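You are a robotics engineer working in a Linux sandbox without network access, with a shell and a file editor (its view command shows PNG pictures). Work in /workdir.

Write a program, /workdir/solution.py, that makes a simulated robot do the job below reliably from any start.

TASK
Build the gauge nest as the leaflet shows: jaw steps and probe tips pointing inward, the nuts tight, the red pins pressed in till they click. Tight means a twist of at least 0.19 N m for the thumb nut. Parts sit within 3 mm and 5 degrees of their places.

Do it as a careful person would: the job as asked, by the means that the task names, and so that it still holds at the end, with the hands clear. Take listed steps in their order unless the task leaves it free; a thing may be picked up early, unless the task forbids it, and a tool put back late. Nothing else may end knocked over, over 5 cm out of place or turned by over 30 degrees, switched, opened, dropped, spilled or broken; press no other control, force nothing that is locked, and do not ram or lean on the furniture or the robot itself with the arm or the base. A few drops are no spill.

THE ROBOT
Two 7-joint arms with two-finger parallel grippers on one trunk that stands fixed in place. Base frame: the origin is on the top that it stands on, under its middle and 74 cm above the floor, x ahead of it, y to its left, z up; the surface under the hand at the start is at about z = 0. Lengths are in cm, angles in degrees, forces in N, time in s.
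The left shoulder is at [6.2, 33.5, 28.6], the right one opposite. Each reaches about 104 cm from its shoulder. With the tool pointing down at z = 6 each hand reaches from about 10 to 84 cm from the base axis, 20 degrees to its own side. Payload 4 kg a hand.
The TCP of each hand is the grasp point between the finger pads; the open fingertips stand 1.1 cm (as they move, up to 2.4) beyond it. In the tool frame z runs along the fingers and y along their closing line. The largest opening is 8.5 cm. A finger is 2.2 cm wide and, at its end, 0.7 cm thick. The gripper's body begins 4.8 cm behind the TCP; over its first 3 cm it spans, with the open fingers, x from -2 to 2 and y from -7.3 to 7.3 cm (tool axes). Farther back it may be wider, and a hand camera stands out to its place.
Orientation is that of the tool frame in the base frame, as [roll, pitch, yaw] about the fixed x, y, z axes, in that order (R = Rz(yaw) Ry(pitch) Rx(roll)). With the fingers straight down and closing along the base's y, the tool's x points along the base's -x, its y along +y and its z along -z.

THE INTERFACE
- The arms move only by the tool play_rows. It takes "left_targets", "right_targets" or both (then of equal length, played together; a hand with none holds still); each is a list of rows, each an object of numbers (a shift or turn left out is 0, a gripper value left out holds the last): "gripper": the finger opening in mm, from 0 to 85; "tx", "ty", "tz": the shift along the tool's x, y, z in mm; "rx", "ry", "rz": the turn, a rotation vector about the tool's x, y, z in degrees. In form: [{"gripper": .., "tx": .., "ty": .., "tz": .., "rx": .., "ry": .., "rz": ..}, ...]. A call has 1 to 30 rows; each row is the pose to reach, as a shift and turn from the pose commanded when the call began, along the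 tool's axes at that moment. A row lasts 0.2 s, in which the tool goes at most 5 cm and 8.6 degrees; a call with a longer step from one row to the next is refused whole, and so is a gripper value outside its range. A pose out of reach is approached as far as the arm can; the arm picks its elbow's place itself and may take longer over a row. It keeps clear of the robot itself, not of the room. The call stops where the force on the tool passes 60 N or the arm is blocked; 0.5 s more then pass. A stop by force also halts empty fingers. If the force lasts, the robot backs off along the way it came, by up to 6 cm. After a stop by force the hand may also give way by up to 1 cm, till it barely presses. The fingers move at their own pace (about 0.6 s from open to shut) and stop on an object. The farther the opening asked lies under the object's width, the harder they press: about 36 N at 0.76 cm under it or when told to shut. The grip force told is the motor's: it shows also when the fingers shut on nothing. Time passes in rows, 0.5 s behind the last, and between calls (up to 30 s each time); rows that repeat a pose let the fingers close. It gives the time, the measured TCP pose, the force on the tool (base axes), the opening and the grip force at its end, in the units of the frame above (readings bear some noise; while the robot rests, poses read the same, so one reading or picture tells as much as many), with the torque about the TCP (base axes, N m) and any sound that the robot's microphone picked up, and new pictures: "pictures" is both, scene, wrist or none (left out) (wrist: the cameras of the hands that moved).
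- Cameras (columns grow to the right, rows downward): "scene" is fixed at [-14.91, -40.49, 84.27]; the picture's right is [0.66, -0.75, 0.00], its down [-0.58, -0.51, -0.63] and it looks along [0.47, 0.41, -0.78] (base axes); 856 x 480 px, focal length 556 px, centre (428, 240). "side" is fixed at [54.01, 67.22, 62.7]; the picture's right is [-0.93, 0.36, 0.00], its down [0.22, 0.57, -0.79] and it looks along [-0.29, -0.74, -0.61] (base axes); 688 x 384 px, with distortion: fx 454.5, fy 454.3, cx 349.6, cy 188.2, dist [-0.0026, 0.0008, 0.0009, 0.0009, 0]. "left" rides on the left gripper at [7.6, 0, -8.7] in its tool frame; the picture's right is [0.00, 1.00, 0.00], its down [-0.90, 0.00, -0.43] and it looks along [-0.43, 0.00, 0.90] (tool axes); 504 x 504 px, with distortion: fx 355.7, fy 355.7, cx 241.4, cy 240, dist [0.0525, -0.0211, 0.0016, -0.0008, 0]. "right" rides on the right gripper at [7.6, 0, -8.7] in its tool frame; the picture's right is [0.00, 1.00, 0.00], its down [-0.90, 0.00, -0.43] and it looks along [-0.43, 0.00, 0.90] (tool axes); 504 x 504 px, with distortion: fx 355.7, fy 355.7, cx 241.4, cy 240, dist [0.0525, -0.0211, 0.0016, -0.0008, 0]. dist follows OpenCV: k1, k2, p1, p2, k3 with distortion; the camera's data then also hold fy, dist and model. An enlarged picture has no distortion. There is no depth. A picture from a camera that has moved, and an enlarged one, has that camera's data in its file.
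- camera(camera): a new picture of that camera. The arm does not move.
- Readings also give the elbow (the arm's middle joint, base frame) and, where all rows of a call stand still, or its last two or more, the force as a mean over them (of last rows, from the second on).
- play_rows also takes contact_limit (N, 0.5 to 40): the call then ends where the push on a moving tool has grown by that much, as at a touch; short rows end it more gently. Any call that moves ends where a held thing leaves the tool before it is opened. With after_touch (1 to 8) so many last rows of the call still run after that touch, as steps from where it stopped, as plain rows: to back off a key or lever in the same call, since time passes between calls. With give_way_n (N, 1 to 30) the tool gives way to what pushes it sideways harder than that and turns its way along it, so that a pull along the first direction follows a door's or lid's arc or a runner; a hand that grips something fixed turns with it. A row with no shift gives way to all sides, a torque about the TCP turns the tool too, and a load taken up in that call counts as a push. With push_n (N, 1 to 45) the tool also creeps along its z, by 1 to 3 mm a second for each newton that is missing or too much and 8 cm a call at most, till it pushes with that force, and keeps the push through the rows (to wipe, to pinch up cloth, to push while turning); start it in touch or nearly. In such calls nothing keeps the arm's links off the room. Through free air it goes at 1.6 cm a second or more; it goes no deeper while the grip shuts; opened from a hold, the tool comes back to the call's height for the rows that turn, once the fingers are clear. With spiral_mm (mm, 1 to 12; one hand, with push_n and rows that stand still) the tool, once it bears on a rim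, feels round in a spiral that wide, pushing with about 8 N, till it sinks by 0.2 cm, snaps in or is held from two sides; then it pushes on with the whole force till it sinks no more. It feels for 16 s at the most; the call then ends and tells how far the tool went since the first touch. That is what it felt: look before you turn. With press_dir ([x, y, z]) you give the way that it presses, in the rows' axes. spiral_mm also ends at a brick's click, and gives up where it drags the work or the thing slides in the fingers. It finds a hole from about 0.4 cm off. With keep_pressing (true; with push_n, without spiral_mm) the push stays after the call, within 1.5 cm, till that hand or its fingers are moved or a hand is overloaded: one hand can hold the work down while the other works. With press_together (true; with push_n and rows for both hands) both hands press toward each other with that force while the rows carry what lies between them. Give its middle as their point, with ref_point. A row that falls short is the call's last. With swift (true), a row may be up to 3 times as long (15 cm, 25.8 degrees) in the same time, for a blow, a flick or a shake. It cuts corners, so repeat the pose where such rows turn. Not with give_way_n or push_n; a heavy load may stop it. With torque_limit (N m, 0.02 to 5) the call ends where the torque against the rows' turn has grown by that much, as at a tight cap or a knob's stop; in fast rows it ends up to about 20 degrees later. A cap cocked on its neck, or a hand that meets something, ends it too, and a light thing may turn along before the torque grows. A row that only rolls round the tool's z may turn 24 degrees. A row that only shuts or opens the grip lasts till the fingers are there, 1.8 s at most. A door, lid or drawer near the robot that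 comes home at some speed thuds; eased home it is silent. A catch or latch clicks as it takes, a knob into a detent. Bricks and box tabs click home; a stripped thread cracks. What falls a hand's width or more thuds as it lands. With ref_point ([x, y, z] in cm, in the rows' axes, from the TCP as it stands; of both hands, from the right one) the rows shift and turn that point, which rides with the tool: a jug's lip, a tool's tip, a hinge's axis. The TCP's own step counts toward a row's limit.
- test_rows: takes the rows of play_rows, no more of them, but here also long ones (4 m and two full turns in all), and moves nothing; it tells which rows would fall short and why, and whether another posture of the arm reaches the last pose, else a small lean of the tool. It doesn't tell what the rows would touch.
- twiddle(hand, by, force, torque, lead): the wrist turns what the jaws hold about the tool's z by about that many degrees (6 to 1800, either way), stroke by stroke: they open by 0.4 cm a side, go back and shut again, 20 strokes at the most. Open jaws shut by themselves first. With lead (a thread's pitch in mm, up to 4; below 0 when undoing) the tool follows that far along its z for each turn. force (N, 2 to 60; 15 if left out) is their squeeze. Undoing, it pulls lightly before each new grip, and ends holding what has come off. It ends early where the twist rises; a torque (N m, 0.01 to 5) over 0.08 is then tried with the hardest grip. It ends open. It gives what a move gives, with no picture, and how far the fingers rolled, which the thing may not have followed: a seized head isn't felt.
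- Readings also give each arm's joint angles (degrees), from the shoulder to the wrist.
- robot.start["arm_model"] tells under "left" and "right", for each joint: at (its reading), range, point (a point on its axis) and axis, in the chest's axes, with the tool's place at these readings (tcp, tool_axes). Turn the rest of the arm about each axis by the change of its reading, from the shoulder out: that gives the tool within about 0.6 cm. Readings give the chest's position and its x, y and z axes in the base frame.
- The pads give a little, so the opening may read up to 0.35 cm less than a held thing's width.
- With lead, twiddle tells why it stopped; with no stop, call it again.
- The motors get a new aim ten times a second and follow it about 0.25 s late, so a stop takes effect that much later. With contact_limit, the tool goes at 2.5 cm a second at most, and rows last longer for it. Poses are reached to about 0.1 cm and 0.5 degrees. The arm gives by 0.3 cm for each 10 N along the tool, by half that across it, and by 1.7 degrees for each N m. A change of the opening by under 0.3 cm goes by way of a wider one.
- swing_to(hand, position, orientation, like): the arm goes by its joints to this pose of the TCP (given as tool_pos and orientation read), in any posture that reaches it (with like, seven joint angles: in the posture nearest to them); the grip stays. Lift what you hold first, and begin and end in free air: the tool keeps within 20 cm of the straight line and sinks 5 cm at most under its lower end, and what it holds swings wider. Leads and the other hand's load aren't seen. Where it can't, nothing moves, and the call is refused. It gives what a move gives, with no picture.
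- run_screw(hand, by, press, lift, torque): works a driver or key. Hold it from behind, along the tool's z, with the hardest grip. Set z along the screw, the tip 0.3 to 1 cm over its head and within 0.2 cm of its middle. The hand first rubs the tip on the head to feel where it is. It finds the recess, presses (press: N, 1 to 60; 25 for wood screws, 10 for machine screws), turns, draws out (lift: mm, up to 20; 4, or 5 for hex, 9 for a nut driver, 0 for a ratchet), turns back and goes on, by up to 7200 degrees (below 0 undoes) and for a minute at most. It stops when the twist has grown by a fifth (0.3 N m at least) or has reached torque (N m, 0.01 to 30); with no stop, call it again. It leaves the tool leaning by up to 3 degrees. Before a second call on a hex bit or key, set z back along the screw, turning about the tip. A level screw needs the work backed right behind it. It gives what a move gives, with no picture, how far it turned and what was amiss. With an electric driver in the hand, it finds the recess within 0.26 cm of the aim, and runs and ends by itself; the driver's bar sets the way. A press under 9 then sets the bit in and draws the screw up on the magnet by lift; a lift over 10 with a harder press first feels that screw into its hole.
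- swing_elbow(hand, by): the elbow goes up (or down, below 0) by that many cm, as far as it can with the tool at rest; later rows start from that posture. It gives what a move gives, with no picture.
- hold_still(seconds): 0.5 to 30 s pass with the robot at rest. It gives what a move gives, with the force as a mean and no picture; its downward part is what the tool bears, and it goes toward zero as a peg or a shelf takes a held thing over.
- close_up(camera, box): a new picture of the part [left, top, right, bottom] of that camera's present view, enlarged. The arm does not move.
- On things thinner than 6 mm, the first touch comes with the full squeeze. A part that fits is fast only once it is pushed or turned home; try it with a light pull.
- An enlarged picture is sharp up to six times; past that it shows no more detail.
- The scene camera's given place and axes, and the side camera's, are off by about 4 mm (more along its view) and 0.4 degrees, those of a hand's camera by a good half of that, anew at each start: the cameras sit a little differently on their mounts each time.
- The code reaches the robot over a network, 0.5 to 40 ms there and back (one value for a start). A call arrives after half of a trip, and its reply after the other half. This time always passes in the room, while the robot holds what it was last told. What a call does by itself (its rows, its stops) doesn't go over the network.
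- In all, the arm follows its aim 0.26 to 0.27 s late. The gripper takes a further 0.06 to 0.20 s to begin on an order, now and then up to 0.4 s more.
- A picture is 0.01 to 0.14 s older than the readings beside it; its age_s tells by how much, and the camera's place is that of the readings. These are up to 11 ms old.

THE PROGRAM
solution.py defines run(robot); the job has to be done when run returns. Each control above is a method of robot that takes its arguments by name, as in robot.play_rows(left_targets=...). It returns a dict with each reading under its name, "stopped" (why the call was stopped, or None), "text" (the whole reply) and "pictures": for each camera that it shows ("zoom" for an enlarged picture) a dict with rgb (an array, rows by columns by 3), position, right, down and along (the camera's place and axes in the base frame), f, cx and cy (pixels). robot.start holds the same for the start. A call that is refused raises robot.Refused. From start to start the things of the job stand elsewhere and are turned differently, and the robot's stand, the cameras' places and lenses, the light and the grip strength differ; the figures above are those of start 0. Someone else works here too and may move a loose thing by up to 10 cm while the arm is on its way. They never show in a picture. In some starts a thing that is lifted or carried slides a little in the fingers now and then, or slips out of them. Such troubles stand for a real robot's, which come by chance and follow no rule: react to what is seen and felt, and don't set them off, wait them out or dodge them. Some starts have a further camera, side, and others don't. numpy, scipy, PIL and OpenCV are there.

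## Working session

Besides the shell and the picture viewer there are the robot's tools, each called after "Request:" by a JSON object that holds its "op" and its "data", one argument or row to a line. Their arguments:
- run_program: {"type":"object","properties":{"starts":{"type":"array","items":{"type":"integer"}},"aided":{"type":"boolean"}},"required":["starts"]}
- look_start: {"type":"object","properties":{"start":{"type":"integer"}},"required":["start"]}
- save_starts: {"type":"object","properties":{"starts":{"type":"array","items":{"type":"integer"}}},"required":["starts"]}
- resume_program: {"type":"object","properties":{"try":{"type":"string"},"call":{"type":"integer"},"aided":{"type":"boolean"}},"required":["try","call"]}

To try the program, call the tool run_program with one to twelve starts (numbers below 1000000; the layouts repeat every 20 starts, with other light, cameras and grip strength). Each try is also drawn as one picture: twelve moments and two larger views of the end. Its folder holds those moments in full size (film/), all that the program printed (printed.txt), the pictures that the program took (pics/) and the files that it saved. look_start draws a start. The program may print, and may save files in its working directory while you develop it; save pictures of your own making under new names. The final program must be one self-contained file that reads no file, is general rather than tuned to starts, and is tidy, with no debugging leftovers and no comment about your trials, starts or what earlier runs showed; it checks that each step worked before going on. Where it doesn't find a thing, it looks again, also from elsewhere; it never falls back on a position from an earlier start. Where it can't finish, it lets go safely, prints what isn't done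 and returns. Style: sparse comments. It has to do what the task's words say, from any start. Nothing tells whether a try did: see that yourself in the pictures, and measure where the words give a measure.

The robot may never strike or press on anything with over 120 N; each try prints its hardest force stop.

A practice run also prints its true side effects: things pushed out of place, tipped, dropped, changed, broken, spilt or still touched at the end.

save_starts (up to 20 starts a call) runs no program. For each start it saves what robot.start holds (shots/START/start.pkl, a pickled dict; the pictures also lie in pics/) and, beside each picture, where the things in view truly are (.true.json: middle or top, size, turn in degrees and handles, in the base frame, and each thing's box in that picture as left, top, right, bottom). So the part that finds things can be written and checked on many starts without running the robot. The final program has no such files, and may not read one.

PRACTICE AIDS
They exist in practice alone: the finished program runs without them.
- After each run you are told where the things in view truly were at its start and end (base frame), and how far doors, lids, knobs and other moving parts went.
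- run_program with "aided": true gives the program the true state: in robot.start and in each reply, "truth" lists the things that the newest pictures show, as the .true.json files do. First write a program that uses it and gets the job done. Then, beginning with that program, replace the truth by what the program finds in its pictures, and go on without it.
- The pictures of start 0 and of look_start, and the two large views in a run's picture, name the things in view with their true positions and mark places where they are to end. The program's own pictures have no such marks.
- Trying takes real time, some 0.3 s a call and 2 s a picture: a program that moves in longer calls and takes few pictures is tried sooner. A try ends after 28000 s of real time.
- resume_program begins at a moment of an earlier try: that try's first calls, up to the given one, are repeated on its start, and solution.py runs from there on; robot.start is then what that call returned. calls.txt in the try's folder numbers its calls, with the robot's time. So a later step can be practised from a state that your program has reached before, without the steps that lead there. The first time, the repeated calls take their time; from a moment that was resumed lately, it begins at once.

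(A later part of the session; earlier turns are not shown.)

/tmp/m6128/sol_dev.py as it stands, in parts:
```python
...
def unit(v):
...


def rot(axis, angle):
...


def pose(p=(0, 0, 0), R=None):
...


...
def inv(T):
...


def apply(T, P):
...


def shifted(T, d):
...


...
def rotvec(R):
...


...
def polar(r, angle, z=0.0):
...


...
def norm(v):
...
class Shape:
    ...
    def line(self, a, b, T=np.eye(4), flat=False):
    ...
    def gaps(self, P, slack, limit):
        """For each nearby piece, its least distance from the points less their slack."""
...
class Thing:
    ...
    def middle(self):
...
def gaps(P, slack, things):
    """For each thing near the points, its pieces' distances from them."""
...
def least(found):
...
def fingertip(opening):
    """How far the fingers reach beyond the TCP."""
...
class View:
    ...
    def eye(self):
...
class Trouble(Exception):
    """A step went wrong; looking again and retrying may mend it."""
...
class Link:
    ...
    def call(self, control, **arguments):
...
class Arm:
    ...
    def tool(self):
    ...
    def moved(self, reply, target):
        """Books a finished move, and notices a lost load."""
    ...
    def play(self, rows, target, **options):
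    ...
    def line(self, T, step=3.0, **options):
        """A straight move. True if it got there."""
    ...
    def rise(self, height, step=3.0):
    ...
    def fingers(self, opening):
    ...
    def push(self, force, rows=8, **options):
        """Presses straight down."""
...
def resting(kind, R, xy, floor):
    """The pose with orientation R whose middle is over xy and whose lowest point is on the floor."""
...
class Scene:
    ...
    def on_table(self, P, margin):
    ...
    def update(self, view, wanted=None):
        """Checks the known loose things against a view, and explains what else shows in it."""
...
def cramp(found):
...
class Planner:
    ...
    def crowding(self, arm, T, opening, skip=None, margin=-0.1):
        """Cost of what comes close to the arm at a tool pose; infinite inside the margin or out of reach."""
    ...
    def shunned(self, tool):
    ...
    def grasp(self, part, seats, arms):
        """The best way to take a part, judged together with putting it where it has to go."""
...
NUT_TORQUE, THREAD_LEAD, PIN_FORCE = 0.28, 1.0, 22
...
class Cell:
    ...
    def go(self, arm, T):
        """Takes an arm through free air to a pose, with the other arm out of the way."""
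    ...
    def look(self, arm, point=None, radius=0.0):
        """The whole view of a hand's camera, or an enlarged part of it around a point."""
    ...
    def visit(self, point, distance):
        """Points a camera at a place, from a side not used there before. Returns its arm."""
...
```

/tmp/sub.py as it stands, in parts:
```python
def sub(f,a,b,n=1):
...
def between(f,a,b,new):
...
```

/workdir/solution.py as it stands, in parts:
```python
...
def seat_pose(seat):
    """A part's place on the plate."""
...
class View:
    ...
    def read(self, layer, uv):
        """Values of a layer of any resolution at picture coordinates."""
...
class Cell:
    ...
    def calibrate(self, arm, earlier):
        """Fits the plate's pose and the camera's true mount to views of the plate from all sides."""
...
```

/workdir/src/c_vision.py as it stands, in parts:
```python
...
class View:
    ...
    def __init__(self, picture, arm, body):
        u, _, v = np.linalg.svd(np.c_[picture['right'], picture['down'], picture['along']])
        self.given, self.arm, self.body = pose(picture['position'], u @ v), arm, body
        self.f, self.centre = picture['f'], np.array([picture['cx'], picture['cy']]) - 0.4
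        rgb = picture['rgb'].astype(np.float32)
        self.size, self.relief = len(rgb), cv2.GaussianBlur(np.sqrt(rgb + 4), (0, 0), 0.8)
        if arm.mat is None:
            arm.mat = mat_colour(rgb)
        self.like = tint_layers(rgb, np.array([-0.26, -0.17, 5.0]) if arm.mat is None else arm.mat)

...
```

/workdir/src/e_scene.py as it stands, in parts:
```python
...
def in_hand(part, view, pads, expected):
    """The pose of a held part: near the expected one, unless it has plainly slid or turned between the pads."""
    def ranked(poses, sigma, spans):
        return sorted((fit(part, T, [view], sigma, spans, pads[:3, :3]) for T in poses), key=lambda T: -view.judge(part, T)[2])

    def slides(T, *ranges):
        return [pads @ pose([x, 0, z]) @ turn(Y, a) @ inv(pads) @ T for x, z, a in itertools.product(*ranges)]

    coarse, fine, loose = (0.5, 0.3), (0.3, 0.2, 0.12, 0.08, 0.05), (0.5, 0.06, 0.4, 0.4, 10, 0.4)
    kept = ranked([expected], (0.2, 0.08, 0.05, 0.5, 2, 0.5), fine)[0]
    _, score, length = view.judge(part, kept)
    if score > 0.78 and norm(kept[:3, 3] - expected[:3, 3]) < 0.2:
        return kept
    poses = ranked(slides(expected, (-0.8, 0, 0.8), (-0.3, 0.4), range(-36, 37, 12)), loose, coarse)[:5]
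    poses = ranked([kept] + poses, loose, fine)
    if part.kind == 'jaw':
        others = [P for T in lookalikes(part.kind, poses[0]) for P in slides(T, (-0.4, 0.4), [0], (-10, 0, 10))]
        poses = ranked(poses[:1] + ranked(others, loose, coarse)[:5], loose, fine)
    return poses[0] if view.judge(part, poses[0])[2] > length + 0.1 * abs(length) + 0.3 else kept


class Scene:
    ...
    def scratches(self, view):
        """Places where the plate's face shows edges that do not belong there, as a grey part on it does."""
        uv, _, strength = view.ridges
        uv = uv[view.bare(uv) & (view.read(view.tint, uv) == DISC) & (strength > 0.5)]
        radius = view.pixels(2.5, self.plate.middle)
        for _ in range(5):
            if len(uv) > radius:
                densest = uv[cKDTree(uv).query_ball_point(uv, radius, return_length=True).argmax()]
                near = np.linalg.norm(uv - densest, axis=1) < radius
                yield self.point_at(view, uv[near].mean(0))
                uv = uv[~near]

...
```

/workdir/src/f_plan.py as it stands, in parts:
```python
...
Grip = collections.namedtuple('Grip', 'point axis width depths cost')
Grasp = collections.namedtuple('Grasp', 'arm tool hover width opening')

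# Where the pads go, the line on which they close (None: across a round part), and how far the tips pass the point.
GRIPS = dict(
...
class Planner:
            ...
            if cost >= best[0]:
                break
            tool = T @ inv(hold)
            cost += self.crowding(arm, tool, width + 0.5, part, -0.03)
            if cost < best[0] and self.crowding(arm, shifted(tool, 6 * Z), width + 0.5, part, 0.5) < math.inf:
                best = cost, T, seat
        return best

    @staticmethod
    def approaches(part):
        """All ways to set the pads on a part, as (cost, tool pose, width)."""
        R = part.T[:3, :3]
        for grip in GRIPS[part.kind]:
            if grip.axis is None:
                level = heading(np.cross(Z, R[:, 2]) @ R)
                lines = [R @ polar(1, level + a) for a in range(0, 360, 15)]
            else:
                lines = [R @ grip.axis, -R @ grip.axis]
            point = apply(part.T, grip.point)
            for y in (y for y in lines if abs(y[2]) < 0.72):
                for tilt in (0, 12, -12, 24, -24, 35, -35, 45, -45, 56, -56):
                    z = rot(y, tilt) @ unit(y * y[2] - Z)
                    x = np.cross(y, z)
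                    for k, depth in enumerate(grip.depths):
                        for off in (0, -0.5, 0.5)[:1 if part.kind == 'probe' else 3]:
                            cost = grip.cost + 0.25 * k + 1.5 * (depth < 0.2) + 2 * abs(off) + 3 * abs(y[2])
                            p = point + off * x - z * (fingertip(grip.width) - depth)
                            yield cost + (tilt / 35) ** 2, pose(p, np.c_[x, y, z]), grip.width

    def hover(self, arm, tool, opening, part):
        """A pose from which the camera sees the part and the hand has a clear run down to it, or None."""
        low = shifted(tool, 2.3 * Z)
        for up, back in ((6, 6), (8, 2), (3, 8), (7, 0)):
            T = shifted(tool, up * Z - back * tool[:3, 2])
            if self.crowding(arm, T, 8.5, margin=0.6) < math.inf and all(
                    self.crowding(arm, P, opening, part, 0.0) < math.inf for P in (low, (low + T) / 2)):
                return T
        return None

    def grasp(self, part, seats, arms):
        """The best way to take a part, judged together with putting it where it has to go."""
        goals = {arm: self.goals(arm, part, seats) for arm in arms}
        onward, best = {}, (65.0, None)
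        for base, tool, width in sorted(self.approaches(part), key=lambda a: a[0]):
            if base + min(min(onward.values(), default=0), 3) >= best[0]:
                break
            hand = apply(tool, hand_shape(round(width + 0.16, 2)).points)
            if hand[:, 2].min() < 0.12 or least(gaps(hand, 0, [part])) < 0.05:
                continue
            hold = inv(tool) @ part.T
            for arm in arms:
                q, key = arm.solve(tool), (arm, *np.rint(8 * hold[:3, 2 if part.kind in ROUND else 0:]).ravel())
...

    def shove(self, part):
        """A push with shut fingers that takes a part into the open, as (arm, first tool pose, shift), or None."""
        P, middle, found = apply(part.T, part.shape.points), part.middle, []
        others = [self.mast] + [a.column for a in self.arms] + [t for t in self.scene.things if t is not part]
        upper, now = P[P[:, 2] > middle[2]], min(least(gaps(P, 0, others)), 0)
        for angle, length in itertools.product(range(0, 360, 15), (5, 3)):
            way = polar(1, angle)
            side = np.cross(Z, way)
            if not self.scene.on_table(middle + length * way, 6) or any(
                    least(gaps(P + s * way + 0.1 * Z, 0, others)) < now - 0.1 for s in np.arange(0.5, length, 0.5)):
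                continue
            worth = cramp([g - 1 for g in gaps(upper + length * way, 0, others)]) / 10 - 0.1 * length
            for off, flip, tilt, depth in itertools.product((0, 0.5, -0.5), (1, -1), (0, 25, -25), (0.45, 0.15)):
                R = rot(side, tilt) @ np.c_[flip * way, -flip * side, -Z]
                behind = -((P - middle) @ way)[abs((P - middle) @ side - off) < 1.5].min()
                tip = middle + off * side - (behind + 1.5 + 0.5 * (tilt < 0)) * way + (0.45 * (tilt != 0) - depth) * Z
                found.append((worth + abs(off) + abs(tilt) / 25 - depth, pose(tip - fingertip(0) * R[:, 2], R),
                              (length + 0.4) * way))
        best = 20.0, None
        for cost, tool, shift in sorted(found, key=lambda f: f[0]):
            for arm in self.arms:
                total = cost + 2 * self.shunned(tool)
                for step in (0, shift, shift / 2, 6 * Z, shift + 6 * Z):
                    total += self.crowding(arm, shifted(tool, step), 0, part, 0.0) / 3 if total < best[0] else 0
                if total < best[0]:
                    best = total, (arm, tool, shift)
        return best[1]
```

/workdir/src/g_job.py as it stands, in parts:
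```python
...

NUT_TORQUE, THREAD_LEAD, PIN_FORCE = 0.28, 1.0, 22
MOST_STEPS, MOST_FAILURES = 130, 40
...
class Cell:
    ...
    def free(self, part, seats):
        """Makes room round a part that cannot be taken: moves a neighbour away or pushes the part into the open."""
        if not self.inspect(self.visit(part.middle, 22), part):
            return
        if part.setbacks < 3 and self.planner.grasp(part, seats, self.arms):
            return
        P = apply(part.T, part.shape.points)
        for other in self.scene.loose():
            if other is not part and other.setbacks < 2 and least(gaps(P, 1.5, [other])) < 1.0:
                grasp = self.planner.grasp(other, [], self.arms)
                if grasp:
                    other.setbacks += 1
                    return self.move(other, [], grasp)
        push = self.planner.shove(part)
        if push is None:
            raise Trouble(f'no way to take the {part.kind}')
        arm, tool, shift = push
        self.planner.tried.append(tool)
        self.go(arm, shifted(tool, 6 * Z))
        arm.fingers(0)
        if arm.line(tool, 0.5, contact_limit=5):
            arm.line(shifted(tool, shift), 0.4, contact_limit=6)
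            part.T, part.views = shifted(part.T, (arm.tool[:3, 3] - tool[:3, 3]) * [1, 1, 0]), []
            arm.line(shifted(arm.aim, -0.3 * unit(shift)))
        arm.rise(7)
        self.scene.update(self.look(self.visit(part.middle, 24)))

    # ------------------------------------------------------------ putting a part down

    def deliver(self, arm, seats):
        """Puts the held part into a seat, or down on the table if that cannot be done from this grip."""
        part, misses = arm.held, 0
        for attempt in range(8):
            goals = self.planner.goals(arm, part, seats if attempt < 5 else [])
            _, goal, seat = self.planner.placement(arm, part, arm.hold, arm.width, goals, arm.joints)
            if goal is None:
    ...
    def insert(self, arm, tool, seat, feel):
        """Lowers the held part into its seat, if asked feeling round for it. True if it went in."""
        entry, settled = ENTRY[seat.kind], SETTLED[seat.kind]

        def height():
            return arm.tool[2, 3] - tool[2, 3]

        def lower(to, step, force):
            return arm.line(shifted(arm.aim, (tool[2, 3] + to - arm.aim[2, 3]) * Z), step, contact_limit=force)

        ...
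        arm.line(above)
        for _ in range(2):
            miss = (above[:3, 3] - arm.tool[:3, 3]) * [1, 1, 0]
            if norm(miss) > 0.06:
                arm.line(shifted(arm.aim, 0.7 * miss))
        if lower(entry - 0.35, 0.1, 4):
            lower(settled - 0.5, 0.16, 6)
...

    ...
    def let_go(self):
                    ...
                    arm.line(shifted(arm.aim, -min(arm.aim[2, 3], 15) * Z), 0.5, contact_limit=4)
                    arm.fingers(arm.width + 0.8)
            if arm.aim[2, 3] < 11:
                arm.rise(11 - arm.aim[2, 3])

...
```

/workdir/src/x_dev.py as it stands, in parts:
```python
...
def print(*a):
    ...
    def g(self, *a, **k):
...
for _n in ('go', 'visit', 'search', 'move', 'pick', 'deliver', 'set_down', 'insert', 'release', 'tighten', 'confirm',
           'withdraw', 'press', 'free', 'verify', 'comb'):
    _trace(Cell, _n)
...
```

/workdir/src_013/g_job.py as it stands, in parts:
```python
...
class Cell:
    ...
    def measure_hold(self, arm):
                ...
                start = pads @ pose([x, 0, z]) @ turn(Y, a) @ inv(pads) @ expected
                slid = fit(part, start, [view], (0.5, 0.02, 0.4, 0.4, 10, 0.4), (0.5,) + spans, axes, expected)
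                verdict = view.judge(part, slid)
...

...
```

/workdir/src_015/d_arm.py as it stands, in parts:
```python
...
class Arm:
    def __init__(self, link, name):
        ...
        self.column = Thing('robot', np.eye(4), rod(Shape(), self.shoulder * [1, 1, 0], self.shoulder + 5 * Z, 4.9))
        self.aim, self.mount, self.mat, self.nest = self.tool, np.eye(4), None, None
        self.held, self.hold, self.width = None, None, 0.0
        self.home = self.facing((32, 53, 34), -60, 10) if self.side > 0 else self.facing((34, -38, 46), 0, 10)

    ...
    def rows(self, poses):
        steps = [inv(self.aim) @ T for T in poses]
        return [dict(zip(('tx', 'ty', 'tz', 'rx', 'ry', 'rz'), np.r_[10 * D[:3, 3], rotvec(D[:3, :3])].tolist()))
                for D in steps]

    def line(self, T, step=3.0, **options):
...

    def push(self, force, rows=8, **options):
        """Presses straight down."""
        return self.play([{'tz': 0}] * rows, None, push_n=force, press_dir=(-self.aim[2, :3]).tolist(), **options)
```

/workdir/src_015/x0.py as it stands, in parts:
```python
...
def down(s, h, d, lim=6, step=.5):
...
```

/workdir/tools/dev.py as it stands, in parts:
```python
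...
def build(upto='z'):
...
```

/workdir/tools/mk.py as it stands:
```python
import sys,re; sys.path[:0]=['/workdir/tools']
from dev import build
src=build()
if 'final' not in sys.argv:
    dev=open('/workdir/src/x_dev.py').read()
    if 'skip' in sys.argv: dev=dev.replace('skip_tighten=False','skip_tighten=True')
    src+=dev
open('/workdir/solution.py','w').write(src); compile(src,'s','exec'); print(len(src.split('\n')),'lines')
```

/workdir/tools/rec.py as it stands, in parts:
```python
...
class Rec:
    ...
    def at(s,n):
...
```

```bash
cd /workdir && grep -n "survey\|shove\|free\|examine\|<- grasp\|pick " runs/015_start33/log.txt | sed 's/  */ /g' | cut -c1-260 | awk -F'#' '{split($2,a," "); if (a[1]<40 || (a[1]>310 && a[1]<385)) print}' | cut -c1-700 | head -60; cat tools/mock.py | head -80
```

```text
1: 0.0 #0 survey
73: 89.6 #33 <- survey None plate[33.0,18.02,2.15]h-0e0s0.00; leaflet[62.04,18.03,13.25]h-93e-0s0.00; rest[38.04,41.54,1.25]h90e0s0.84; jaw[47.16,11.15,0.9]h-29e0s0.72; probe[45.18,13.68,1.48]h48e-16s0.78; nut[35.37,-0.76,0.86]s0.88; pin[20.57,5.32,1.5]s0.63; 
74: 89.6 #33 <- grasp probe[30.26,14.98,1.98]h175e-3s0.71 G(right P[32.81,14.75,4.19]y-95t0 w1.2 o2.1) cpu7.4
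82: 133.0 #37 <- examine probe[30.23,15.0,1.98]h175e-3s0.81 True cpu1.3
83: 133.0 #37 <- grasp probe[30.23,15.0,1.98]h175e-3s0.81 G(right P[32.78,14.78,4.19]y-95t0 w1.2 o2.1) cpu3.4
84: 133.0 #37 pick probe[30.23,15.0,1.98]h175e-3s0.81 G(right P[32.78,14.78,4.19]y-95t0 w1.2 o2.1)
569:1296.7 #311 <- examine probe[51.64,10.26,0.78]h86e-3s0.79 True cpu0.9
570:1296.7 #311 <- grasp probe[51.64,10.26,0.78]h86e-3s0.79 None cpu1.4
571:1296.7 #311 <- shove probe[51.64,10.26,0.78]h86e-3s0.79 None cpu4.2
574:1296.7 #311 <- grasp probe[51.64,10.26,0.78]h86e-3s0.79 None cpu1.3
575:1296.7 #311 free probe[51.64,10.26,0.78]h86e-3s0.79 [probe2]
582:1308.1 #314 <- examine probe[51.65,10.29,0.87]h86e-4s0.79 True cpu0.9
583:1308.1 #314 <- grasp probe[51.65,10.29,0.87]h86e-4s0.79 G(right P[50.35,7.77,2.99]y-2t30 w1.2 o1.7) cpu1.9
584:1308.1 #314 <- grasp probe[51.65,10.29,0.87]h86e-4s0.79 G(right P[50.35,7.77,2.99]y-2t30 w1.2 o1.7) cpu2.0
593:1327.2 #319 <- examine probe[51.6,10.27,0.68]h86e-3s0.74 True cpu1.0
594:1327.2 #319 <- grasp probe[51.6,10.27,0.68]h86e-3s0.74 None cpu0.5
595:1327.2 #319 free probe[51.6,10.27,0.68]h86e-3s0.74 [probe2]
603:1336.1 #323 <- examine probe[51.54,10.28,0.78]h86e-3s0.64 True cpu1.0
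604:1336.1 #323 <- shove probe[51.54,10.28,0.78]h86e-3s0.64 None cpu4.1
607:1336.1 #323 <- grasp probe[51.54,10.28,0.78]h86e-3s0.64 None cpu1.3
608:1336.1 #323 free probe[51.54,10.28,0.78]h86e-3s0.64 [probe2]
615:1345.9 #326 <- examine probe[51.53,10.28,0.78]h86e-3s0.78 True cpu1.0
616:1345.9 #326 <- shove probe[51.53,10.28,0.78]h86e-3s0.78 None cpu4.0
619:1345.9 #326 <- grasp probe[51.53,10.28,0.78]h86e-3s0.78 None cpu1.1
620:1345.9 #326 free probe[51.53,10.28,0.78]h86e-3s0.78 [probe2]
627:1355.5 #329 <- examine probe[51.5,10.26,0.85]h87e-3s0.76 True cpu1.1
628:1355.5 #329 <- shove probe[51.5,10.26,0.85]h87e-3s0.76 None cpu4.3
631:1355.5 #329 <- grasp probe[51.5,10.26,0.85]h87e-3s0.76 G(right P[50.21,7.74,2.94]y-2t30 w1.2 o1.7) cpu2.0
637:1372.3 #332 <- examine probe[51.54,10.28,0.78]h86e-3s0.75 True cpu1.0
638:1372.3 #332 <- grasp probe[51.54,10.28,0.78]h86e-3s0.75 None cpu0.8
639:1372.3 #332 free probe[51.54,10.28,0.78]h86e-3s0.75 [probe2]
646:1381.1 #335 <- examine probe[51.54,10.28,0.82]h86e-3s0.78 True cpu1.1
647:1381.1 #335 <- shove probe[51.54,10.28,0.82]h86e-3s0.78 None cpu4.1
650:1381.1 #335 <- grasp probe[51.54,10.28,0.82]h86e-3s0.78 G(right P[50.19,6.96,2.98]y-2t30 w1.2 o1.7) cpu1.8
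656:1394.8 #338 <- examine probe[51.53,10.27,0.77]h86e-3s0.76 True cpu1.1
657:1394.8 #338 <- grasp probe[51.53,10.27,0.77]h86e-3s0.76 None cpu0.7
658:1394.8 #338 <- grasp probe[51.53,10.27,0.77]h86e-3s0.76 None cpu1.1
659:1394.8 #338 free probe[51.53,10.27,0.77]h86e-3s0.76 [probe2]
666:1404.2 #341 <- examine probe[51.52,10.27,0.78]h86e-3s0.81 True cpu1.0
667:1404.2 #341 <- shove probe[51.52,10.27,0.78]h86e-3s0.81 None cpu3.9
670:1404.2 #341 <- grasp probe[51.52,10.27,0.78]h86e-3s0.81 None cpu1.3
671:1404.2 #341 free probe[51.52,10.27,0.78]h86e-3s0.81 [probe2]
678:1414.6 #344 <- examine probe[51.52,10.26,0.92]h86e-4s0.72 True cpu1.1
679:1414.6 #344 <- shove probe[51.52,10.26,0.92]h86e-4s0.72 None cpu3.7
683:1421.2 #345 free probe[51.52,10.26,0.92]h86e-4s0.72 [probe2]
690:1425.0 #348 <- examine probe[51.55,10.26,0.78]h86e-3s0.79 True cpu1.0
691:1425.0 #348 <- shove probe[51.55,10.26,0.78]h86e-3s0.79 None cpu4.3
694:1425.0 #348 <- grasp probe[51.55,10.26,0.78]h86e-3s0.79 None cpu1.3
695:1425.0 #348 free probe[51.55,10.26,0.78]h86e-3s0.79 [probe2]
702:1434.6 #351 <- examine probe[51.53,10.25,0.82]h86e-3s0.76 True cpu1.1
703:1434.6 #351 <- shove probe[51.53,10.25,0.82]h86e-3s0.76 None cpu4.0
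706:1434.6 #351 <- grasp probe[51.53,10.25,0.82]h86e-3s0.76 G(right P[50.18,6.93,2.97]y-2t30 w1.2 o1.7) cpu1.6
712:1448.2 #354 <- examine probe[51.54,10.29,0.83]h86e-4s0.78 True cpu1.0
713:1448.2 #354 <- grasp probe[51.54,10.29,0.83]h86e-4s0.78 G(right P[50.24,7.77,2.95]y-2t30 w1.2 o1.7) cpu1.0
714:1448.2 #354 pick probe[51.54,10.29,0.83]h86e-4s0.78 G(right P[50.24,7.77,2.95]y-2t30 w1.2 o1.7)
722:1459.3 #361 <- pick True cpu0.4
737:1472.6 #369 <- grasp probe[46.01,-21.0,0.78]h-0e-3s0.62 G(right P[46.94,-21.0,2.8]y-90t0 w1.2 o2.7) cpu0.4
744:1476.0 #373 <- examine probe[45.98,-20.82,0.78]h-1e-3s0.51 True cpu1.0
745:1476.0 #373 <- grasp probe[45.98,-20.82,0.78]h-1e-3s0.51 G(right P[46.92,-20.83,2.8]y-91t0 w1.2 o2.7) cpu0.3
746:1476.0 #373 pick probe[45.98,-20.82,0.78]h-1e-3s0.51 G(right P[46.92,-20.83,2.8]y-91t0 w1.2 o2.7)
"""Kinematic dry run of the planner with true places."""
import sys; sys.path[:0]=['/workdir/tools']
from dev import *
import numpy as np, json
src=build()+open('/workdir/src/x_dev.py').read()
import os; os.makedirs(f'/tmp/m{os.getpid()}',exist_ok=True); open(f'/tmp/m{os.getpid()}/sol_mock.py','w').write(src); sys.path.insert(0,f'/tmp/m{os.getpid()}'); import sol_mock as S
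from sol_mock import *
PL={}; S._state['offline']=1
def plate_of(s):
    return json.load(open('/workdir/tools/plates.json'))[str(s%20)]
def things_of(s):
    out=[]
    for t in truth(s):
        k=t['name'].split()[-1]; c=np.array(t['centre'],float); R=rot(Z,t['yaw'])
        if k=='leaflet': T=pose(c,R)@pose([0,-9.65,-13.3])
        elif k=='probe': R=rot(Z,t['yaw']+180)@rot(Y,90); T=pose(c,R)
        elif k=='jaw': T=resting(k,rot(Z,t['yaw']+180),c,0)
        elif k=='pin' and t['tilt']>5: T=resting(k,R@align(RESTS['pin'][1 if t['tilt']<115 else 2],Z),c,0)
        else: T=resting(k,R,c,0)
        out.append(Thing(k,T))
    return out
class Fake:
    class Refused(Exception): pass
    def __init__(s,n): s.want=0; s.start=pickle.load(open(f'/workdir/shots/{n}/start.pkl','rb')); s.r=dict(s.start); s.r['text']=''; s.r.pop('pictures')
    def put(s,h,T,q=None):
        a=s.cell.left if h=='left' else s.cell.right
        if q is None: q=a.solve(T)
        s.r=dict(s.r); s.r[h+'_tool_pos']=T[:3,3].tolist(); s.r[h+'_orientation']=Rotation.from_matrix(T[:3,:3]).as_euler('xyz',True).tolist()
        if q is not None: s.r['t']+=.8+abs(np.array(s.r[h+'_joint angles'])-q).max()/25; s.r[h+'_joint angles']=list(q)
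        return s.r
    def swing_to(s,hand,position,orientation,like): return s.put(hand,pose(position,Rotation.from_euler('xyz',orientation,True).as_matrix()),np.array(like))
    def twiddle(s,**k): return dict(s.r,text='rose to the torque')
    def play_rows(s,**k):
        h='left' if 'left_targets' in k else 'right'; a=s.cell.left if h=='left' else s.cell.right; r=k[h+'_targets'][-1]
        if 'gripper' in r: s.r=dict(s.r); s.r[h+'_gripper_width']=max(r['gripper']/10,s.want if r['gripper']==0 else 0)
        if 'push_n' in k: return dict(s.r,text='snap')
        v=np.array([r.get(n,0) for n in('tx','ty','tz','rx','ry','rz')],float)
        if k.get('contact_limit')==6 and a.held and k[h+'_targets'][0].get('tz',0)<2: v[:3]*=1-2.5/max(norm(v[:3]),2.5)
        return s.put(h,a.aim@nudge(np.r_[v[:3]/10,np.radians(v[3:])]))
def dry(n,echo=False,edit=None):
    f=Fake(n); S._log.clear(); S._state['echo']=echo; c=Cell(S._Spy(f)); f.cell=c
    p=plate_of(n); sc=c.scene
    def lay(views):
        sc.plate=Thing('plate',pose([p[0],p[1],0],rot(Z,p[2]))); sc.things=[sc.plate]+things_of(n); sc.leaflet=sc.of_kind('leaflet')[0]; edit and edit(sc); sc.table=np.array([[-38,-64],[38,-64],[38,64],[-38,64]],float)+p[:2]; return True
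    class V:
        def __init__(s,arm): s.arm=arm
        def render(s,t): pass
        def judge(s,*a): return 1,1,1
    sc.lay_out=lay; sc.update=lambda v,*a:None; sc.examine=lambda *a:True; sc.follow=lambda *a:True
    c.look=lambda arm,*a,**k:V(arm); S.fit=lambda thing,T,*a,**k:T
    sc.place_leaflet=lambda v:None; sc.adopt=lambda *a:None; sc.height_in_seat=lambda *a:0.
    pk=c.pick
    def pick(part,g): f.want=g.width; return pk(part,g)
    c.pick=pick
    t=time.process_time()
    try: c.build(); c.withdraw()
    except (Trouble,Defeat) as e: S._print('FATAL',e)
    L=S._log
    S._print(n,'open',len(c.undone()),'free',sum(' free ' in l and 'TROU' not in l for l in L),'picks',sum(' pick ' in l and '<-' not in l for l in L),'troubles',sum('TROUBLE' in l for l in L),'sim %.0f cpu %.0f'%(f.r['t'],time.process_time()-t),flush=True)
    open(f'/tmp/mock{n}.txt','w').write('\n'.join(L))
if __name__=='__main__':
    for n in sys.argv[1:]: dry(int(n))
```

```bash
cd /workdir && export OMP_NUM_THREADS=1 OPENBLAS_NUM_THREADS=1 && cat tools/sub.py && cat > /tmp/e.py <<'E'
import sys; sys.path[:0]=['/workdir/tools']
from sub import *
sub('c','''        u, _, v = np.linalg.svd(np.c_[picture['right'], picture['down'], picture['along']])
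        self.given, self.arm, self.body = pose(picture['position'], u @ v), arm, body
''','''        # The camera's place is taken from the tool's reading, which is the steadier one.
        if arm.lens is None:
            u, _, v = np.linalg.svd(np.c_[picture['right'], picture['down'], picture['along']])
            arm.lens = inv(arm.tool) @ pose(picture['position'], u @ v)
        self.given, self.arm, self.body = arm.tool @ arm.lens, arm, body
''')
sub('d','''        self.aim, self.mount, self.mat, self.nest = self.tool, np.eye(4), None, None
''','''        self.aim, self.lens, self.mount, self.mat, self.nest = self.tool, None, np.eye(4), None, None
''')
sub('d','''        return [dict(zip(('tx', 'ty', 'tz', 'rx', 'ry', 'rz'), np.r_[10 * D[:3, 3], rotvec(D[:3, :3])].tolist()))
                for D in steps]
''','''        values = [np.r_[10 * D[:3, 3], rotvec(D[:3, :3])].round(4).tolist() for D in steps]
        return [dict(zip(('tx', 'ty', 'tz', 'rx', 'ry', 'rz'), row)) for row in values]
''')
between('d','    def push(self',None,'''    def push(self, force, count=8, shift=np.zeros(3), **options):
        """Presses straight down, standing still or wiping along the shift."""
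        rows = self.rows([shifted(self.aim, shift * (k + 1) / count) for k in range(count)])
        return self.play(rows, None, push_n=force, press_dir=(-self.aim[2, :3]).tolist(), **options)
''') if 0 else None
sub('d','''    def push(self, force, rows=8, **options):
        """Presses straight down."""
        return self.play([{'tz': 0}] * rows, None, push_n=force, press_dir=(-self.aim[2, :3]).tolist(), **options)''',
'''    def push(self, force, count=8, shift=np.zeros(3), **options):
        """Presses straight down, standing still or wiping along the shift."""
        rows = self.rows([shifted(self.aim, shift * (k + 1) / count) for k in range(count)])
        return self.play(rows, None, push_n=force, press_dir=(-self.aim[2, :3]).tolist(), **options)''')
sub('e','(0.5, 0.06, 0.4, 0.4, 10, 0.4)','(0.5, 0.02, 0.4, 0.4, 10, 0.4)')
sub('e','(0.2, 0.08, 0.05, 0.5, 2, 0.5)','(0.2, 0.015, 0.05, 0.5, 2, 0.5)')
sub('g','''        for _ in range(2):
            miss = (above[:3, 3] - arm.tool[:3, 3]) * [1, 1, 0]
            if norm(miss) > 0.06:
                arm.line(shifted(arm.aim, 0.7 * miss))
''','''        miss = (above[:3, 3] - arm.tool[:3, 3]) * [1, 1, 0]
        if norm(miss) > 0.1:
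            arm.line(shifted(arm.aim, 0.4 * miss))
''')
sub('g','''                    arm.fingers(arm.width + 0.8)
            if arm.aim''','''                arm.fingers(arm.opening + 0.8)
            if arm.aim''')
sub('g','''            for _ in range(5):
                reply = arm.moved(self.link.call('twiddle', hand=arm.name, by=1800, force=15, torque=NUT_TORQUE,
                                                 lead=THREAD_LEAD), None)
                nut.fast = 'rose to the torque' in reply['text']
''','''            for force in (15, 15, 15, 30):
                reply = self.link.call('twiddle', hand=arm.name, by=1800, force=force, lead=THREAD_LEAD,
                                       torque=NUT_TORQUES[nut.setbacks - 1])
                nut.fast = 'rose to the torque' in arm.moved(reply, None)['text']
''')
sub('g','NUT_TORQUE, THREAD_LEAD, PIN_FORCE = 0.28, 1.0, 22','''# Twists in N m for the first and for later tries, in case the pads skid on the nut.
NUT_TORQUES = (0.28, 0.25, 0.23)
THREAD_LEAD, PIN_FORCE = 1.0, 22''')
E
python /tmp/e.py
```

```text
def sub(f,a,b,n=1):
    f=f if '/' in f else __import__('glob').glob(f'/workdir/src/{f}_*.py')[0]
    s=open(f).read(); assert a in s,(f,a); open(f,'w').write(s.replace(a,b) if n==0 else s.replace(a,b,n))
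def between(f,a,b,new):
    f=f if '/' in f else __import__('glob').glob(f'/workdir/src/{f}_*.py')[0]
    s=open(f).read(); i=s.index(a); j=s.index(b,i) if b else len(s); open(f,'w').write(s[:i]+new+s[j:])
```

```bash
cd /workdir && export OMP_NUM_THREADS=1 OPENBLAS_NUM_THREADS=1 && cat > /tmp/e.py <<'E'
import sys; sys.path[:0]=['/workdir/tools']
from sub import *
between('f','    def shove(self, part):',None,'''    @staticmethod
    def strokes(part, way, length):
        """The ways to move a part along with shut fingers, from behind or from on top, each with a cost."""
        side, P = np.cross(Z, way), apply(part.T, part.shape.skin) - part.middle
        for flip, tilt in itertools.product((1, -1), (0, 10, 25, -25)):
            R = rot(side, tilt) @ np.c_[flip * way, -flip * side, -Z]
            centred = pose(part.middle - fingertip(0) * R[:, 2], R)
            for off, depth in itertools.product((0, 0.5, -0.5), (0.45, 0.15)):
                behind = 1.5 + 0.5 * (tilt < 0) - (P[abs(P @ side - off) < 1.5] @ way).min()
                tool = shifted(centred, off * side - behind * way + (0.45 * (tilt != 0) - depth) * Z)
                yield abs(off) + abs(tilt) / 25 - depth, tool, (length + 0.4) * way, False
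            for off in (0, 1, -1) if tilt in (0, 10) else ():
                top = P[abs(P @ side - off) < 0.8, 2].max()
                yield 3 + abs(off) / 2 + tilt / 25, shifted(centred, off * side + top * Z), 2.2 * way, True

    def shove(self, part):
        """The stroke that best takes a part into the open, or None."""
        P, found = apply(part.T, part.shape.points), []
        others = [self.mast] + [a.column for a in self.arms] + [t for t in self.scene.things if t is not part]
        upper, now = P[P[:, 2] > part.middle[2]], min(least(gaps(P, 0, others)), 0)
        for angle, length in itertools.product(range(0, 360, 15), (5, 3)):
            way = polar(1, angle)
            if self.scene.on_table(part.middle + length * way, 6) and all(
                    least(gaps(P + s * way + 0.1 * Z, 0, others)) > now - 0.1 for s in np.arange(0.5, length, 0.5)):
                worth = cramp([g - 1 for g in gaps(upper + length * way, 0, others)]) / 5 - 0.1 * length
                found += [(worth + cost, *stroke) for cost, *stroke in self.strokes(part, way, length)]
        best = 20.0, None
        for cost, tool, shift, on_top in sorted(found, key=lambda f: f[0]):
            for arm in self.arms:
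                total = cost + 2 * self.shunned(tool)
                for step in (0, shift, shift / 2, 6 * Z, shift + 6 * Z):
                    total += self.crowding(arm, shifted(tool, step), 0, part, 0.0) / 3 if total < best[0] else 0
                if total < best[0]:
                    best = total, Stroke(arm, tool, shift, on_top)
        return best[1]
''')
sub('f',"Grasp = collections.namedtuple('Grasp', 'arm tool hover width opening')\n","Grasp = collections.namedtuple('Grasp', 'arm tool hover width opening')\nStroke = collections.namedtuple('Stroke', 'arm tool shift on_top')\n")
between('g','        push = self.planner.shove(part)','    # ------------------------------------------------------------ putting a part down','''        stroke = self.planner.shove(part)
        if stroke is None:
            raise Trouble(f'no way to take the {part.kind}')
        self.slide(part, *stroke)

    def slide(self, part, arm, tool, shift, on_top):
        """Moves a part over the table with the shut fingers, and finds it again."""
        self.planner.tried.append(tool)
        self.go(arm, shifted(tool, 6 * Z))
        arm.fingers(0)
        if on_top:
            arm.line(shifted(tool, -0.2 * Z), 0.25, contact_limit=2)
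            arm.push(3, 12, shift)
        elif arm.line(tool, 0.5, contact_limit=5):
            arm.line(shifted(tool, shift), 0.4, contact_limit=6)
            arm.line(shifted(arm.aim, -0.3 * unit(shift)))
        part.T, part.views = shifted(part.T, (arm.tool[:3, 3] - tool[:3, 3]) * [1, 1, 0] / (1 + on_top)), []
        arm.rise(1.5, 0.3)
        arm.rise(6)
        self.scene.update(self.look(self.visit(part.middle, 24)))

''')
sub('x',"'withdraw', 'press', 'free',","'withdraw', 'press', 'free', 'slide',") if 0 else sub('/workdir/src/x_dev.py',"'withdraw', 'press', 'free',","'withdraw', 'press', 'free', 'slide',")
E
python /tmp/e.py; cat > /tmp/q.py <<'E'
import sys,json,time; sys.path[:0]=['/workdir/tools']
from rec import *
np.set_printoptions(suppress=True,precision=2,linewidth=200)
r=Rec('015_start33'); r.at(311); c=r.cell; sc=c.scene
sc.leaflet=Thing('leaflet',pose([62.04,18.03,0],rot(Z,-93))@pose([0,-9.65,0])); sc.things.append(sc.leaflet)
for dx,dy,h in ((0,0,86),(0.1,0,87),(-.2,0,-93),(1,15,87),(-.5,-10,87)):
    p=Thing('probe',resting('probe',rot(Z,h)@rot(Y,93),[51.53+dx,10.27+dy],0)); sc.things=[sc.plate,sc.leaflet,p]
    t=time.time(); s=c.planner.shove(p)
    print(p.middle,s and (s.arm.name,s.tool[:3,3],s.tool[:3,2],s.tool[:3,0],s.shift,s.on_top),time.time()-t)
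    p.T=shifted(p.T,[-1,0,0]); g=c.planner.grasp(p,[],c.arms); print('  after', g and (g.tool[:3,3],g.opening))
E
python /tmp/q.py
```

```text
[51.58 10.28  0.79] ('right', array([51.08,  9.42,  4.07]), array([ 0.,  0., -1.]), array([-0.87,  0.5 ,  0.  ]), array([-1.91,  1.1 ,  0.  ]), True) 3.513521432876587
  after (array([50.02, 10.65,  2.96]), 1.7)
[51.69 10.28  0.79] ('right', array([51.19,  9.42,  4.07]), array([ 0.,  0., -1.]), array([-0.87,  0.5 ,  0.  ]), array([-1.91,  1.1 ,  0.  ]), True) 3.0113015174865723
  after (array([50.12, 10.64,  2.96]), 1.7)
[51.27 10.26  0.79] ('left', array([51.27, 10.26,  4.05]), array([ 0.,  0., -1.]), array([-0.97, -0.26,  0.  ]), array([-2.13, -0.57,  0.  ]), True) 3.4172728061676025
  after (array([49.67,  9.96,  2.96]), 1.7)
[52.59 25.28  0.79] ('left', array([52.09, 26.15,  3.76]), array([ 0.,  0., -1.]), array([-0.87, -0.5 ,  0.  ]), array([-1.91, -1.1 ,  0.  ]), True) 2.3553144931793213
  after (array([50.87, 22.75,  3.11]), 1.7)
[51.09  0.28  0.79] ('right', array([50.59, -0.58,  4.07]), array([ 0.,  0., -1.]), array([-0.87,  0.5 ,  0.  ]), array([-1.91,  1.1 ,  0.  ]), True) 3.639808177947998
  after (array([49.52,  0.64,  2.96]), 1.7)
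```

```bash
cd /workdir && export OMP_NUM_THREADS=1 OPENBLAS_NUM_THREADS=1 && cat > /tmp/e.py <<'E'
import sys; sys.path[:0]=['/workdir/tools']
from sub import *
sub('f','''                yield 3 + abs(off) / 2 + tilt / 25, shifted(centred, off * side + top * Z), 2.2 * way, True''',
'''                cost = 3 + abs(off) / 2 + tilt / 25 + 4 * abs(way @ part.T[:3, 2])
                yield cost, shifted(centred, off * side + top * Z), 2.2 * way, True''')
E
python /tmp/e.py; python /tmp/q.py; cat > tools/resume.py <<'E'
"""Builds a solution.py that picks up a partly built nest. usage: resume.py 'python code run with cell'"""
import sys; sys.path[:0]=['/workdir/tools']
from dev import build
src=build()+open('/workdir/src/x_dev.py').read()+'''

def _survey(cell):
    sc = cell.scene
    def setup(plate, leaflet, yaw, seats, stage):
        sc.plate = Thing('plate', pose([*plate, 0]))
        sc.leaflet = Thing('leaflet', pose([*leaflet, 0], rot(Z, yaw)) @ pose([0, -9.65, 0]))
        sc.table = np.array([[-38, -64], [38, -64], [38, 64], [-38, 64]], float) + plate
        sc.things = [sc.plate, sc.leaflet]
        for seat in seats:
            t = Thing(seat.kind, sc.plate.T @ seat_pose(seat)); t.seat, t.fast = seat, True
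            sc.things.append(t)
        for arm in cell.arms:
            if arm.opening < 8: arm.fingers(8.5)
        views = []
        for arm in cell.arms:
            views += cell.calibrate(arm, [])
        for v in views: sc.update(v)
        cell.stage = stage
'''+''.join('    '+l+'\n' for l in sys.argv[1].split('\n'))+'''
Cell.survey = _survey
'''
open('/workdir/solution.py','w').write(src); compile(src,'s','exec')
E
grep -n "release\|#31[01] " runs/015_start33/log.txt | sed 's/  */ /g' | cut -c1-150; sed -n 73p runs/015_start33/log.txt; sed -n 305,312p runs/015_start33/calls.txt
```

```text
[51.58 10.28  0.79] ('left', array([51.17, 10.28,  3.77]), array([ 0.17, -0.  , -0.98]), array([-0.98,  0.  , -0.17]), array([-2.2,  0. ,  0. ]), True) 2.7429921627044678
  after (array([50.02, 10.65,  2.96]), 1.7)
[51.69 10.28  0.79] ('left', array([51.27,  9.28,  4.04]), array([ 0.17, -0.  , -0.98]), array([-0.98,  0.  , -0.17]), array([-2.2,  0. ,  0. ]), True) 2.889056921005249
  after (array([50.12, 10.64,  2.96]), 1.7)
[51.27 10.26  0.79] ('left', array([51.27, 10.26,  3.81]), array([ 0.,  0., -1.]), array([-1.,  0.,  0.]), array([-2.2,  0. ,  0. ]), True) 3.3337557315826416
  after (array([49.67,  9.96,  2.96]), 1.7)
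[52.59 25.28  0.79] ('left', array([51.93, 26.14,  3.73]), array([ 0.17,  0.04, -0.98]), array([-0.95, -0.25, -0.17]), array([-2.13, -0.57,  0.  ]), True) 2.2668488025665283
  after (array([50.87, 22.75,  3.11]), 1.7)
[51.09  0.28  0.79] ('left', array([50.67,  0.28,  3.77]), array([ 0.17, -0.  , -0.98]), array([-0.98,  0.  , -0.17]), array([-2.2,  0. ,  0. ]), True) 3.148057222366333
  after (array([49.52,  0.64,  2.96]), 1.7)
102: 155.6 #48 release right P[37.96,-23.0,0.78]y-89t87 None
135: 183.6 #68 release right P[32.94,18.05,1.2]y-120t180 cone0
179: 230.1 #91 release left P[35.68,13.36,1.2]y-150t180 jaw2
224: 271.9 #117 release left P[35.69,22.68,1.2]y-30t180 jaw0
261: 308.9 #138 release right P[27.56,18.04,1.2]y90t180 jaw1
309: 348.9 #162 release left P[36.2,12.47,3.0]y-135t180 nut2
369: 581.1 #198 release left P[36.21,23.57,3.0]y135t180 nut0
434: 984.1 #238 release left P[26.59,18.03,3.0]y-135t180 nut1
508:1242.1 #279 release right P[28.66,25.43,3.48]y30t90 probe1
553:1288.3 #303 release left P[41.53,18.02,3.48]y-90t90 probe0
567:1296.7 #310 look left V310 f363
568:1296.7 #311 look left V311 f982
569:1296.7 #311 <- examine probe[51.64,10.26,0.78]h86e-3s0.79 True cpu0.9
570:1296.7 #311 <- grasp probe[51.64,10.26,0.78]h86e-3s0.79 None cpu1.4
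571:1296.7 #311 <- shove probe[51.64,10.26,0.78]h86e-3s0.79 None cpu4.2
572:1296.7 #311 !! TROUBLE no way to take the probe
573:1296.7 #311 PRINT Trying again: no way to take the probe
574:1296.7 #311 <- grasp probe[51.64,10.26,0.78]h86e-3s0.79 None cpu1.3
575:1296.7 #311 free probe[51.64,10.26,0.78]h86e-3s0.79 [probe2]
576:1296.7 #311 visit [51.64,10.26,0.78] 22
577:1296.7 #311 go left P[51.24,10.0,12.08]y-56t12
733:1469.6 #366 release right P[46.04,-21.0,0.78]y89t87 None
767:1496.3 #387 release right P[28.68,10.65,3.48]y150t90 probe2
815:1525.8 #409 release right P[28.49,7.83,2.77]y-90t180 pin2
853:1557.3 #432 release right P[44.01,19.31,2.78]y-150t180 pin0
890:1596.9 #453 release left P[26.39,26.99,2.78]y-120t180 pin1
  89.6 #33 <- survey None plate[33.0,18.02,2.15]h-0e0s0.00; leaflet[62.04,18.03,13.25]h-93e-0s0.00; rest[38.04,41.54,1.25]h90e0s0.84; jaw[47.16,11.15,0.9]h-29e0s0.72; probe[45.18,13.68,1.48]h48e-16s0.78; nut[35.37,-0.76,0.86]s0.88; pin[20.57,5.32,1.5]s0.63; probe[26.79,44.73,0.78]h146e-3s0.64; probe[30.26,14.98,1.98]h175e-3s0.71; jaw[13.1,-7.78,0.9]h-170e-0s0.80; pin[19.17,-5.55,1.5]s0.72; stand[40.4,-6.44,1.25]h-90e-0s0.64; cone[25.26,-16.46,2.62]s0.82; jaw[51.38,-14.44,0.9]h68e-0s0.77; nut[16.51,-21.13,0.86]s0.74; nut[34.7,-13.15,0.86]s0.83; pin[27.35,-24.22,1.5]s0.71 cpu47.0
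305 1290.4 s play_rows
306 1291.6 s play_rows
307 1291.6 s close_up
308 1295.4 s swing_to
309 1296.7 s play_rows
310 1296.7 s close_up
311 1297.4 s close_up
312 1308.1 s swing_to
```

```bash
cd /workdir && python tools/resume.py "setup([33,18],[62.04,18.03],-93,[s for s in SEATS if s.kind in ('cone','jaw','nut') or s in (('probe',0),('probe',1))],'probe')
for k,p,y in (('rest',[38.04,41.54,0],90),('stand',[40.4,-6.44,0],-90)):
    if not sc.of_kind(k): sc.things.append(Thing(k,pose(p,rot(Z,y))))"
```

```text
(no output)
```

Request:
{"op": "resume_program", "data": {
  "try": "015_start33",
  "call": 311
}}

```text
start 33: the program ran to its end; ended at 1644 s after 177 calls; force stops 0; side effects: none; picture: runs/016_start33/film.png
truly, at the start (base frame, cm): centring cone middle [25.3, -16.5, 2.6], turned 79.0 degrees; stepped jaw middle [47.2, 11.1, 0.9], turned 150.0 degrees; gauge probe middle [30.3, 15.0, 2.0], turned -5.0 degrees; stepped jaw middle [51.4, -14.4, 0.9], turned -114.0 degrees; gauge probe middle [26.7, 44.6, 0.8], turned -32.0 degrees; stepped jaw middle [13.1, -7.8, 0.9], turned 10.0 degrees; gauge probe middle [45.2, 13.7, 1.5], turned -132.0 degrees; thumb nut middle [34.7, -13.2, 0.9], turned -95.0 degrees; locking pin middle [20.6, 5.3, 1.5], turned 120.0 degrees; thumb nut middle [35.4, -0.8, 0.9], turned -95.0 degrees; locking pin middle [27.4, -24.3, 1.5], turned 53.0 degrees; thumb nut middle [16.6, -21.2, 0.9], turned -45.0 degrees; locking pin middle [19.2, -5.6, 1.5], turned 38.0 degrees; leaflet middle [62.1, 18.4, 13.3], turned -91.0 degrees; probe rest middle [38.0, 41.5, 1.3], turned -90.0 degrees; pin stand middle [40.5, -6.5, 1.3], turned -90.0 degrees
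truly, at the end (base frame, cm): centring cone middle [33.0, 18.0, 3.8], turned 36.0 degrees; stepped jaw middle [35.7, 22.6, 2.1], turned 60.0 degrees; gauge probe middle [28.7, 25.5, 3.5], turned 120.0 degrees; stepped jaw middle [27.6, 18.0, 2.1], turned -180.0 degrees; gauge probe middle [41.5, 18.0, 3.5], turned 0.0 degrees; stepped jaw middle [35.7, 13.4, 2.1], turned -60.0 degrees; gauge probe middle [28.7, 10.7, 3.5], turned -120.0 degrees; thumb nut middle [26.6, 18.0, 3.8], turned -157.0 degrees; locking pin middle [44.1, 19.3, 4.3], turned 172.0 degrees; thumb nut middle [36.2, 23.6, 3.8], turned -83.0 degrees; locking pin middle [26.4, 26.9, 4.3], turned 22.0 degrees; locking pin middle [28.6, 7.8, 4.3], turned 22.0 degrees; probe rest middle [38.0, 41.5, 1.3], turned -90.0 degrees
The gauge nest is built.
troubles: {}
```

```bash
cd /workdir && grep -n "survey\|calibrate\|shove\|free\|slide\|examine\|<- grasp\|pick \|insert\|push_n" runs/016_start33/log.txt | sed 's/  */ /g' | cut -c1-240 | head -50; tail -2 runs/016_start33/log.txt
```

```text
2:1298.6 #1 calibrate left []
17:1321.0 #10 <- calibrate [V4 V6 V8 V10] mount [-0.03,-0.07,-0.25] [0.19,-0.14,-0.02] nest P[32.98,18.01,0.0]y90t180 -0.08 cpu3.2
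18:1321.0 #10 calibrate right []
33:1352.6 #19 <- calibrate [V13 V15 V17 V19] mount [-0.02,-0.16,-0.2] [-0.07,-0.08,-0.05] nest P[33.0,18.01,0.0]y90t180 -0.07 cpu3.2
69:1388.5 #30 <- grasp probe[51.68,10.28,0.78]h86e-3s0.66 None cpu1.0
70:1388.5 #30 free probe[51.68,10.28,0.78]h86e-3s0.66 [probe2]
77:1392.7 #33 <- examine probe[51.6,10.22,0.78]h86e-3s0.66 True cpu1.1
78:1392.7 #33 <- grasp probe[51.6,10.22,0.78]h86e-3s0.66 None cpu1.2
79:1392.7 #33 <- shove probe[51.6,10.22,0.78]h86e-3s0.66 [left P[51.19,9.22,4.03]y90t10 [-2.2,0.0,0.0] True] cpu3.9
80:1392.7 #33 slide probe[51.6,10.22,0.78]h86e-3s0.66 left P[51.19,9.22,4.03]y90t10 [-2.2,0.0,0.0] True
85:1411.9 #37 . play_rows left 12 {'push_n': 3} [49.07,9.19,3.85] F [-0.7,-0.3,2.2] w 0.0 
94:1418.7 #42 <- grasp probe[50.57,10.36,0.78]h86e-3s0.65 G(left P[50.05,11.33,2.92]y177t15 w1.2 o2.1) cpu3.1
100:1425.9 #45 <- examine probe[50.53,10.32,0.78]h86e-3s0.75 True cpu1.1
101:1425.9 #45 <- grasp probe[50.53,10.32,0.78]h86e-3s0.75 G(left P[50.01,11.28,2.92]y177t15 w1.2 o2.1) cpu1.6
102:1425.9 #45 pick probe[50.53,10.32,0.78]h86e-3s0.75 G(left P[50.01,11.28,2.92]y177t15 w1.2 o2.1)
110:1437.6 #52 <- pick True cpu0.4
117:1441.0 #55 insert left P[29.14,11.36,5.72]y150t3 probe2 False
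121:1446.8 #58 <- insert True cpu0.0
143:1453.6 #65 <- grasp pin[20.52,5.31,1.5]s0.66 G(left P[20.9,5.56,4.52]y122t12 w1.49 o3.0) cpu1.5
150:1457.8 #68 <- examine pin[20.6,5.29,1.5]s0.88 True cpu1.0
151:1457.8 #68 <- grasp pin[20.6,5.29,1.5]s0.88 G(left P[21.01,5.46,4.52]y112t12 w1.49 o3.0) cpu0.8
152:1457.8 #68 pick pin[20.6,5.29,1.5]s0.88 G(left P[21.01,5.46,4.52]y112t12 w1.49 o3.0)
160:1468.8 #75 <- pick True cpu0.3
166:1471.4 #77 insert left P[44.2,19.73,7.34]y164t12 pin0 False
170:1475.6 #80 <- insert True cpu0.0
172:1477.7 #81 . play_rows left 8 {'push_n': 22} [44.19,19.74,6.96] F [-5.1,2.2,20.3] w 1.49 heard: snap
179:1481.4 #85 <- grasp pin[19.18,-5.62,1.5]s0.78 G(right P[19.62,-5.7,4.52]y-101t12 w1.49 o3.0) cpu0.9
187:1489.3 #89 <- examine pin[19.15,-5.62,1.5]s0.88 True cpu1.1
188:1489.3 #89 <- grasp pin[19.15,-5.62,1.5]s0.88 G(right P[19.58,-5.74,4.52]y-106t12 w1.49 o3.0) cpu0.7
189:1489.3 #89 pick pin[19.15,-5.62,1.5]s0.88 G(right P[19.58,-5.74,4.52]y-106t12 w1.49 o3.0)
197:1499.4 #96 <- pick True cpu0.4
203:1501.4 #98 insert right P[28.96,7.53,7.35]y-123t12 pin2 False
207:1505.5 #101 <- insert True cpu0.0
209:1507.7 #102 . play_rows right 8 {'push_n': 22} [29.02,7.55,6.93] F [-3.4,-4.3,22.5] w 1.48 heard: snap
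323:1598.2 #147 <- grasp pin[27.33,-24.29,1.5]s0.67 G(right P[27.69,-24.02,4.52]y-53t12 w1.49 o3.0) cpu1.1
329:1603.0 #150 <- examine pin[27.38,-24.3,1.5]s0.89 True cpu1.1
330:1603.0 #150 <- grasp pin[27.38,-24.3,1.5]s0.89 G(right P[27.78,-24.1,4.52]y-64t12 w1.49 o3.0) cpu0.3
331:1603.0 #150 pick pin[27.38,-24.3,1.5]s0.89 G(right P[27.78,-24.1,4.52]y-64t12 w1.49 o3.0)
339:1612.7 #157 <- pick True cpu0.4
346:1619.0 #160 insert right P[26.75,26.94,7.26]y-95t12 pin1 False
351:1624.6 #164 <- insert True cpu0.0
353:1626.7 #165 . play_rows right 8 {'push_n': 22} [26.79,26.91,6.96] F [-1.4,-6.1,22.3] w 1.5 heard: snap
1643.8 #177 PRINT The gauge nest is built.
1643.8 #177 cpu total 77 mem 185
```

```bash
cd /workdir && export OMP_NUM_THREADS=1 OPENBLAS_NUM_THREADS=1 && python tools/mock.py 2 && python tools/mk.py && rm -rf src_017 && cp -r src src_017 && df -h /workdir | tail -1 && du -sh runs
```

```text
2 open 0 free 0 picks 16 troubles 0 sim 426 cpu 61
2116 lines
/dev/vda        252G  4.5G   77G   6% /
2.9G	runs
```

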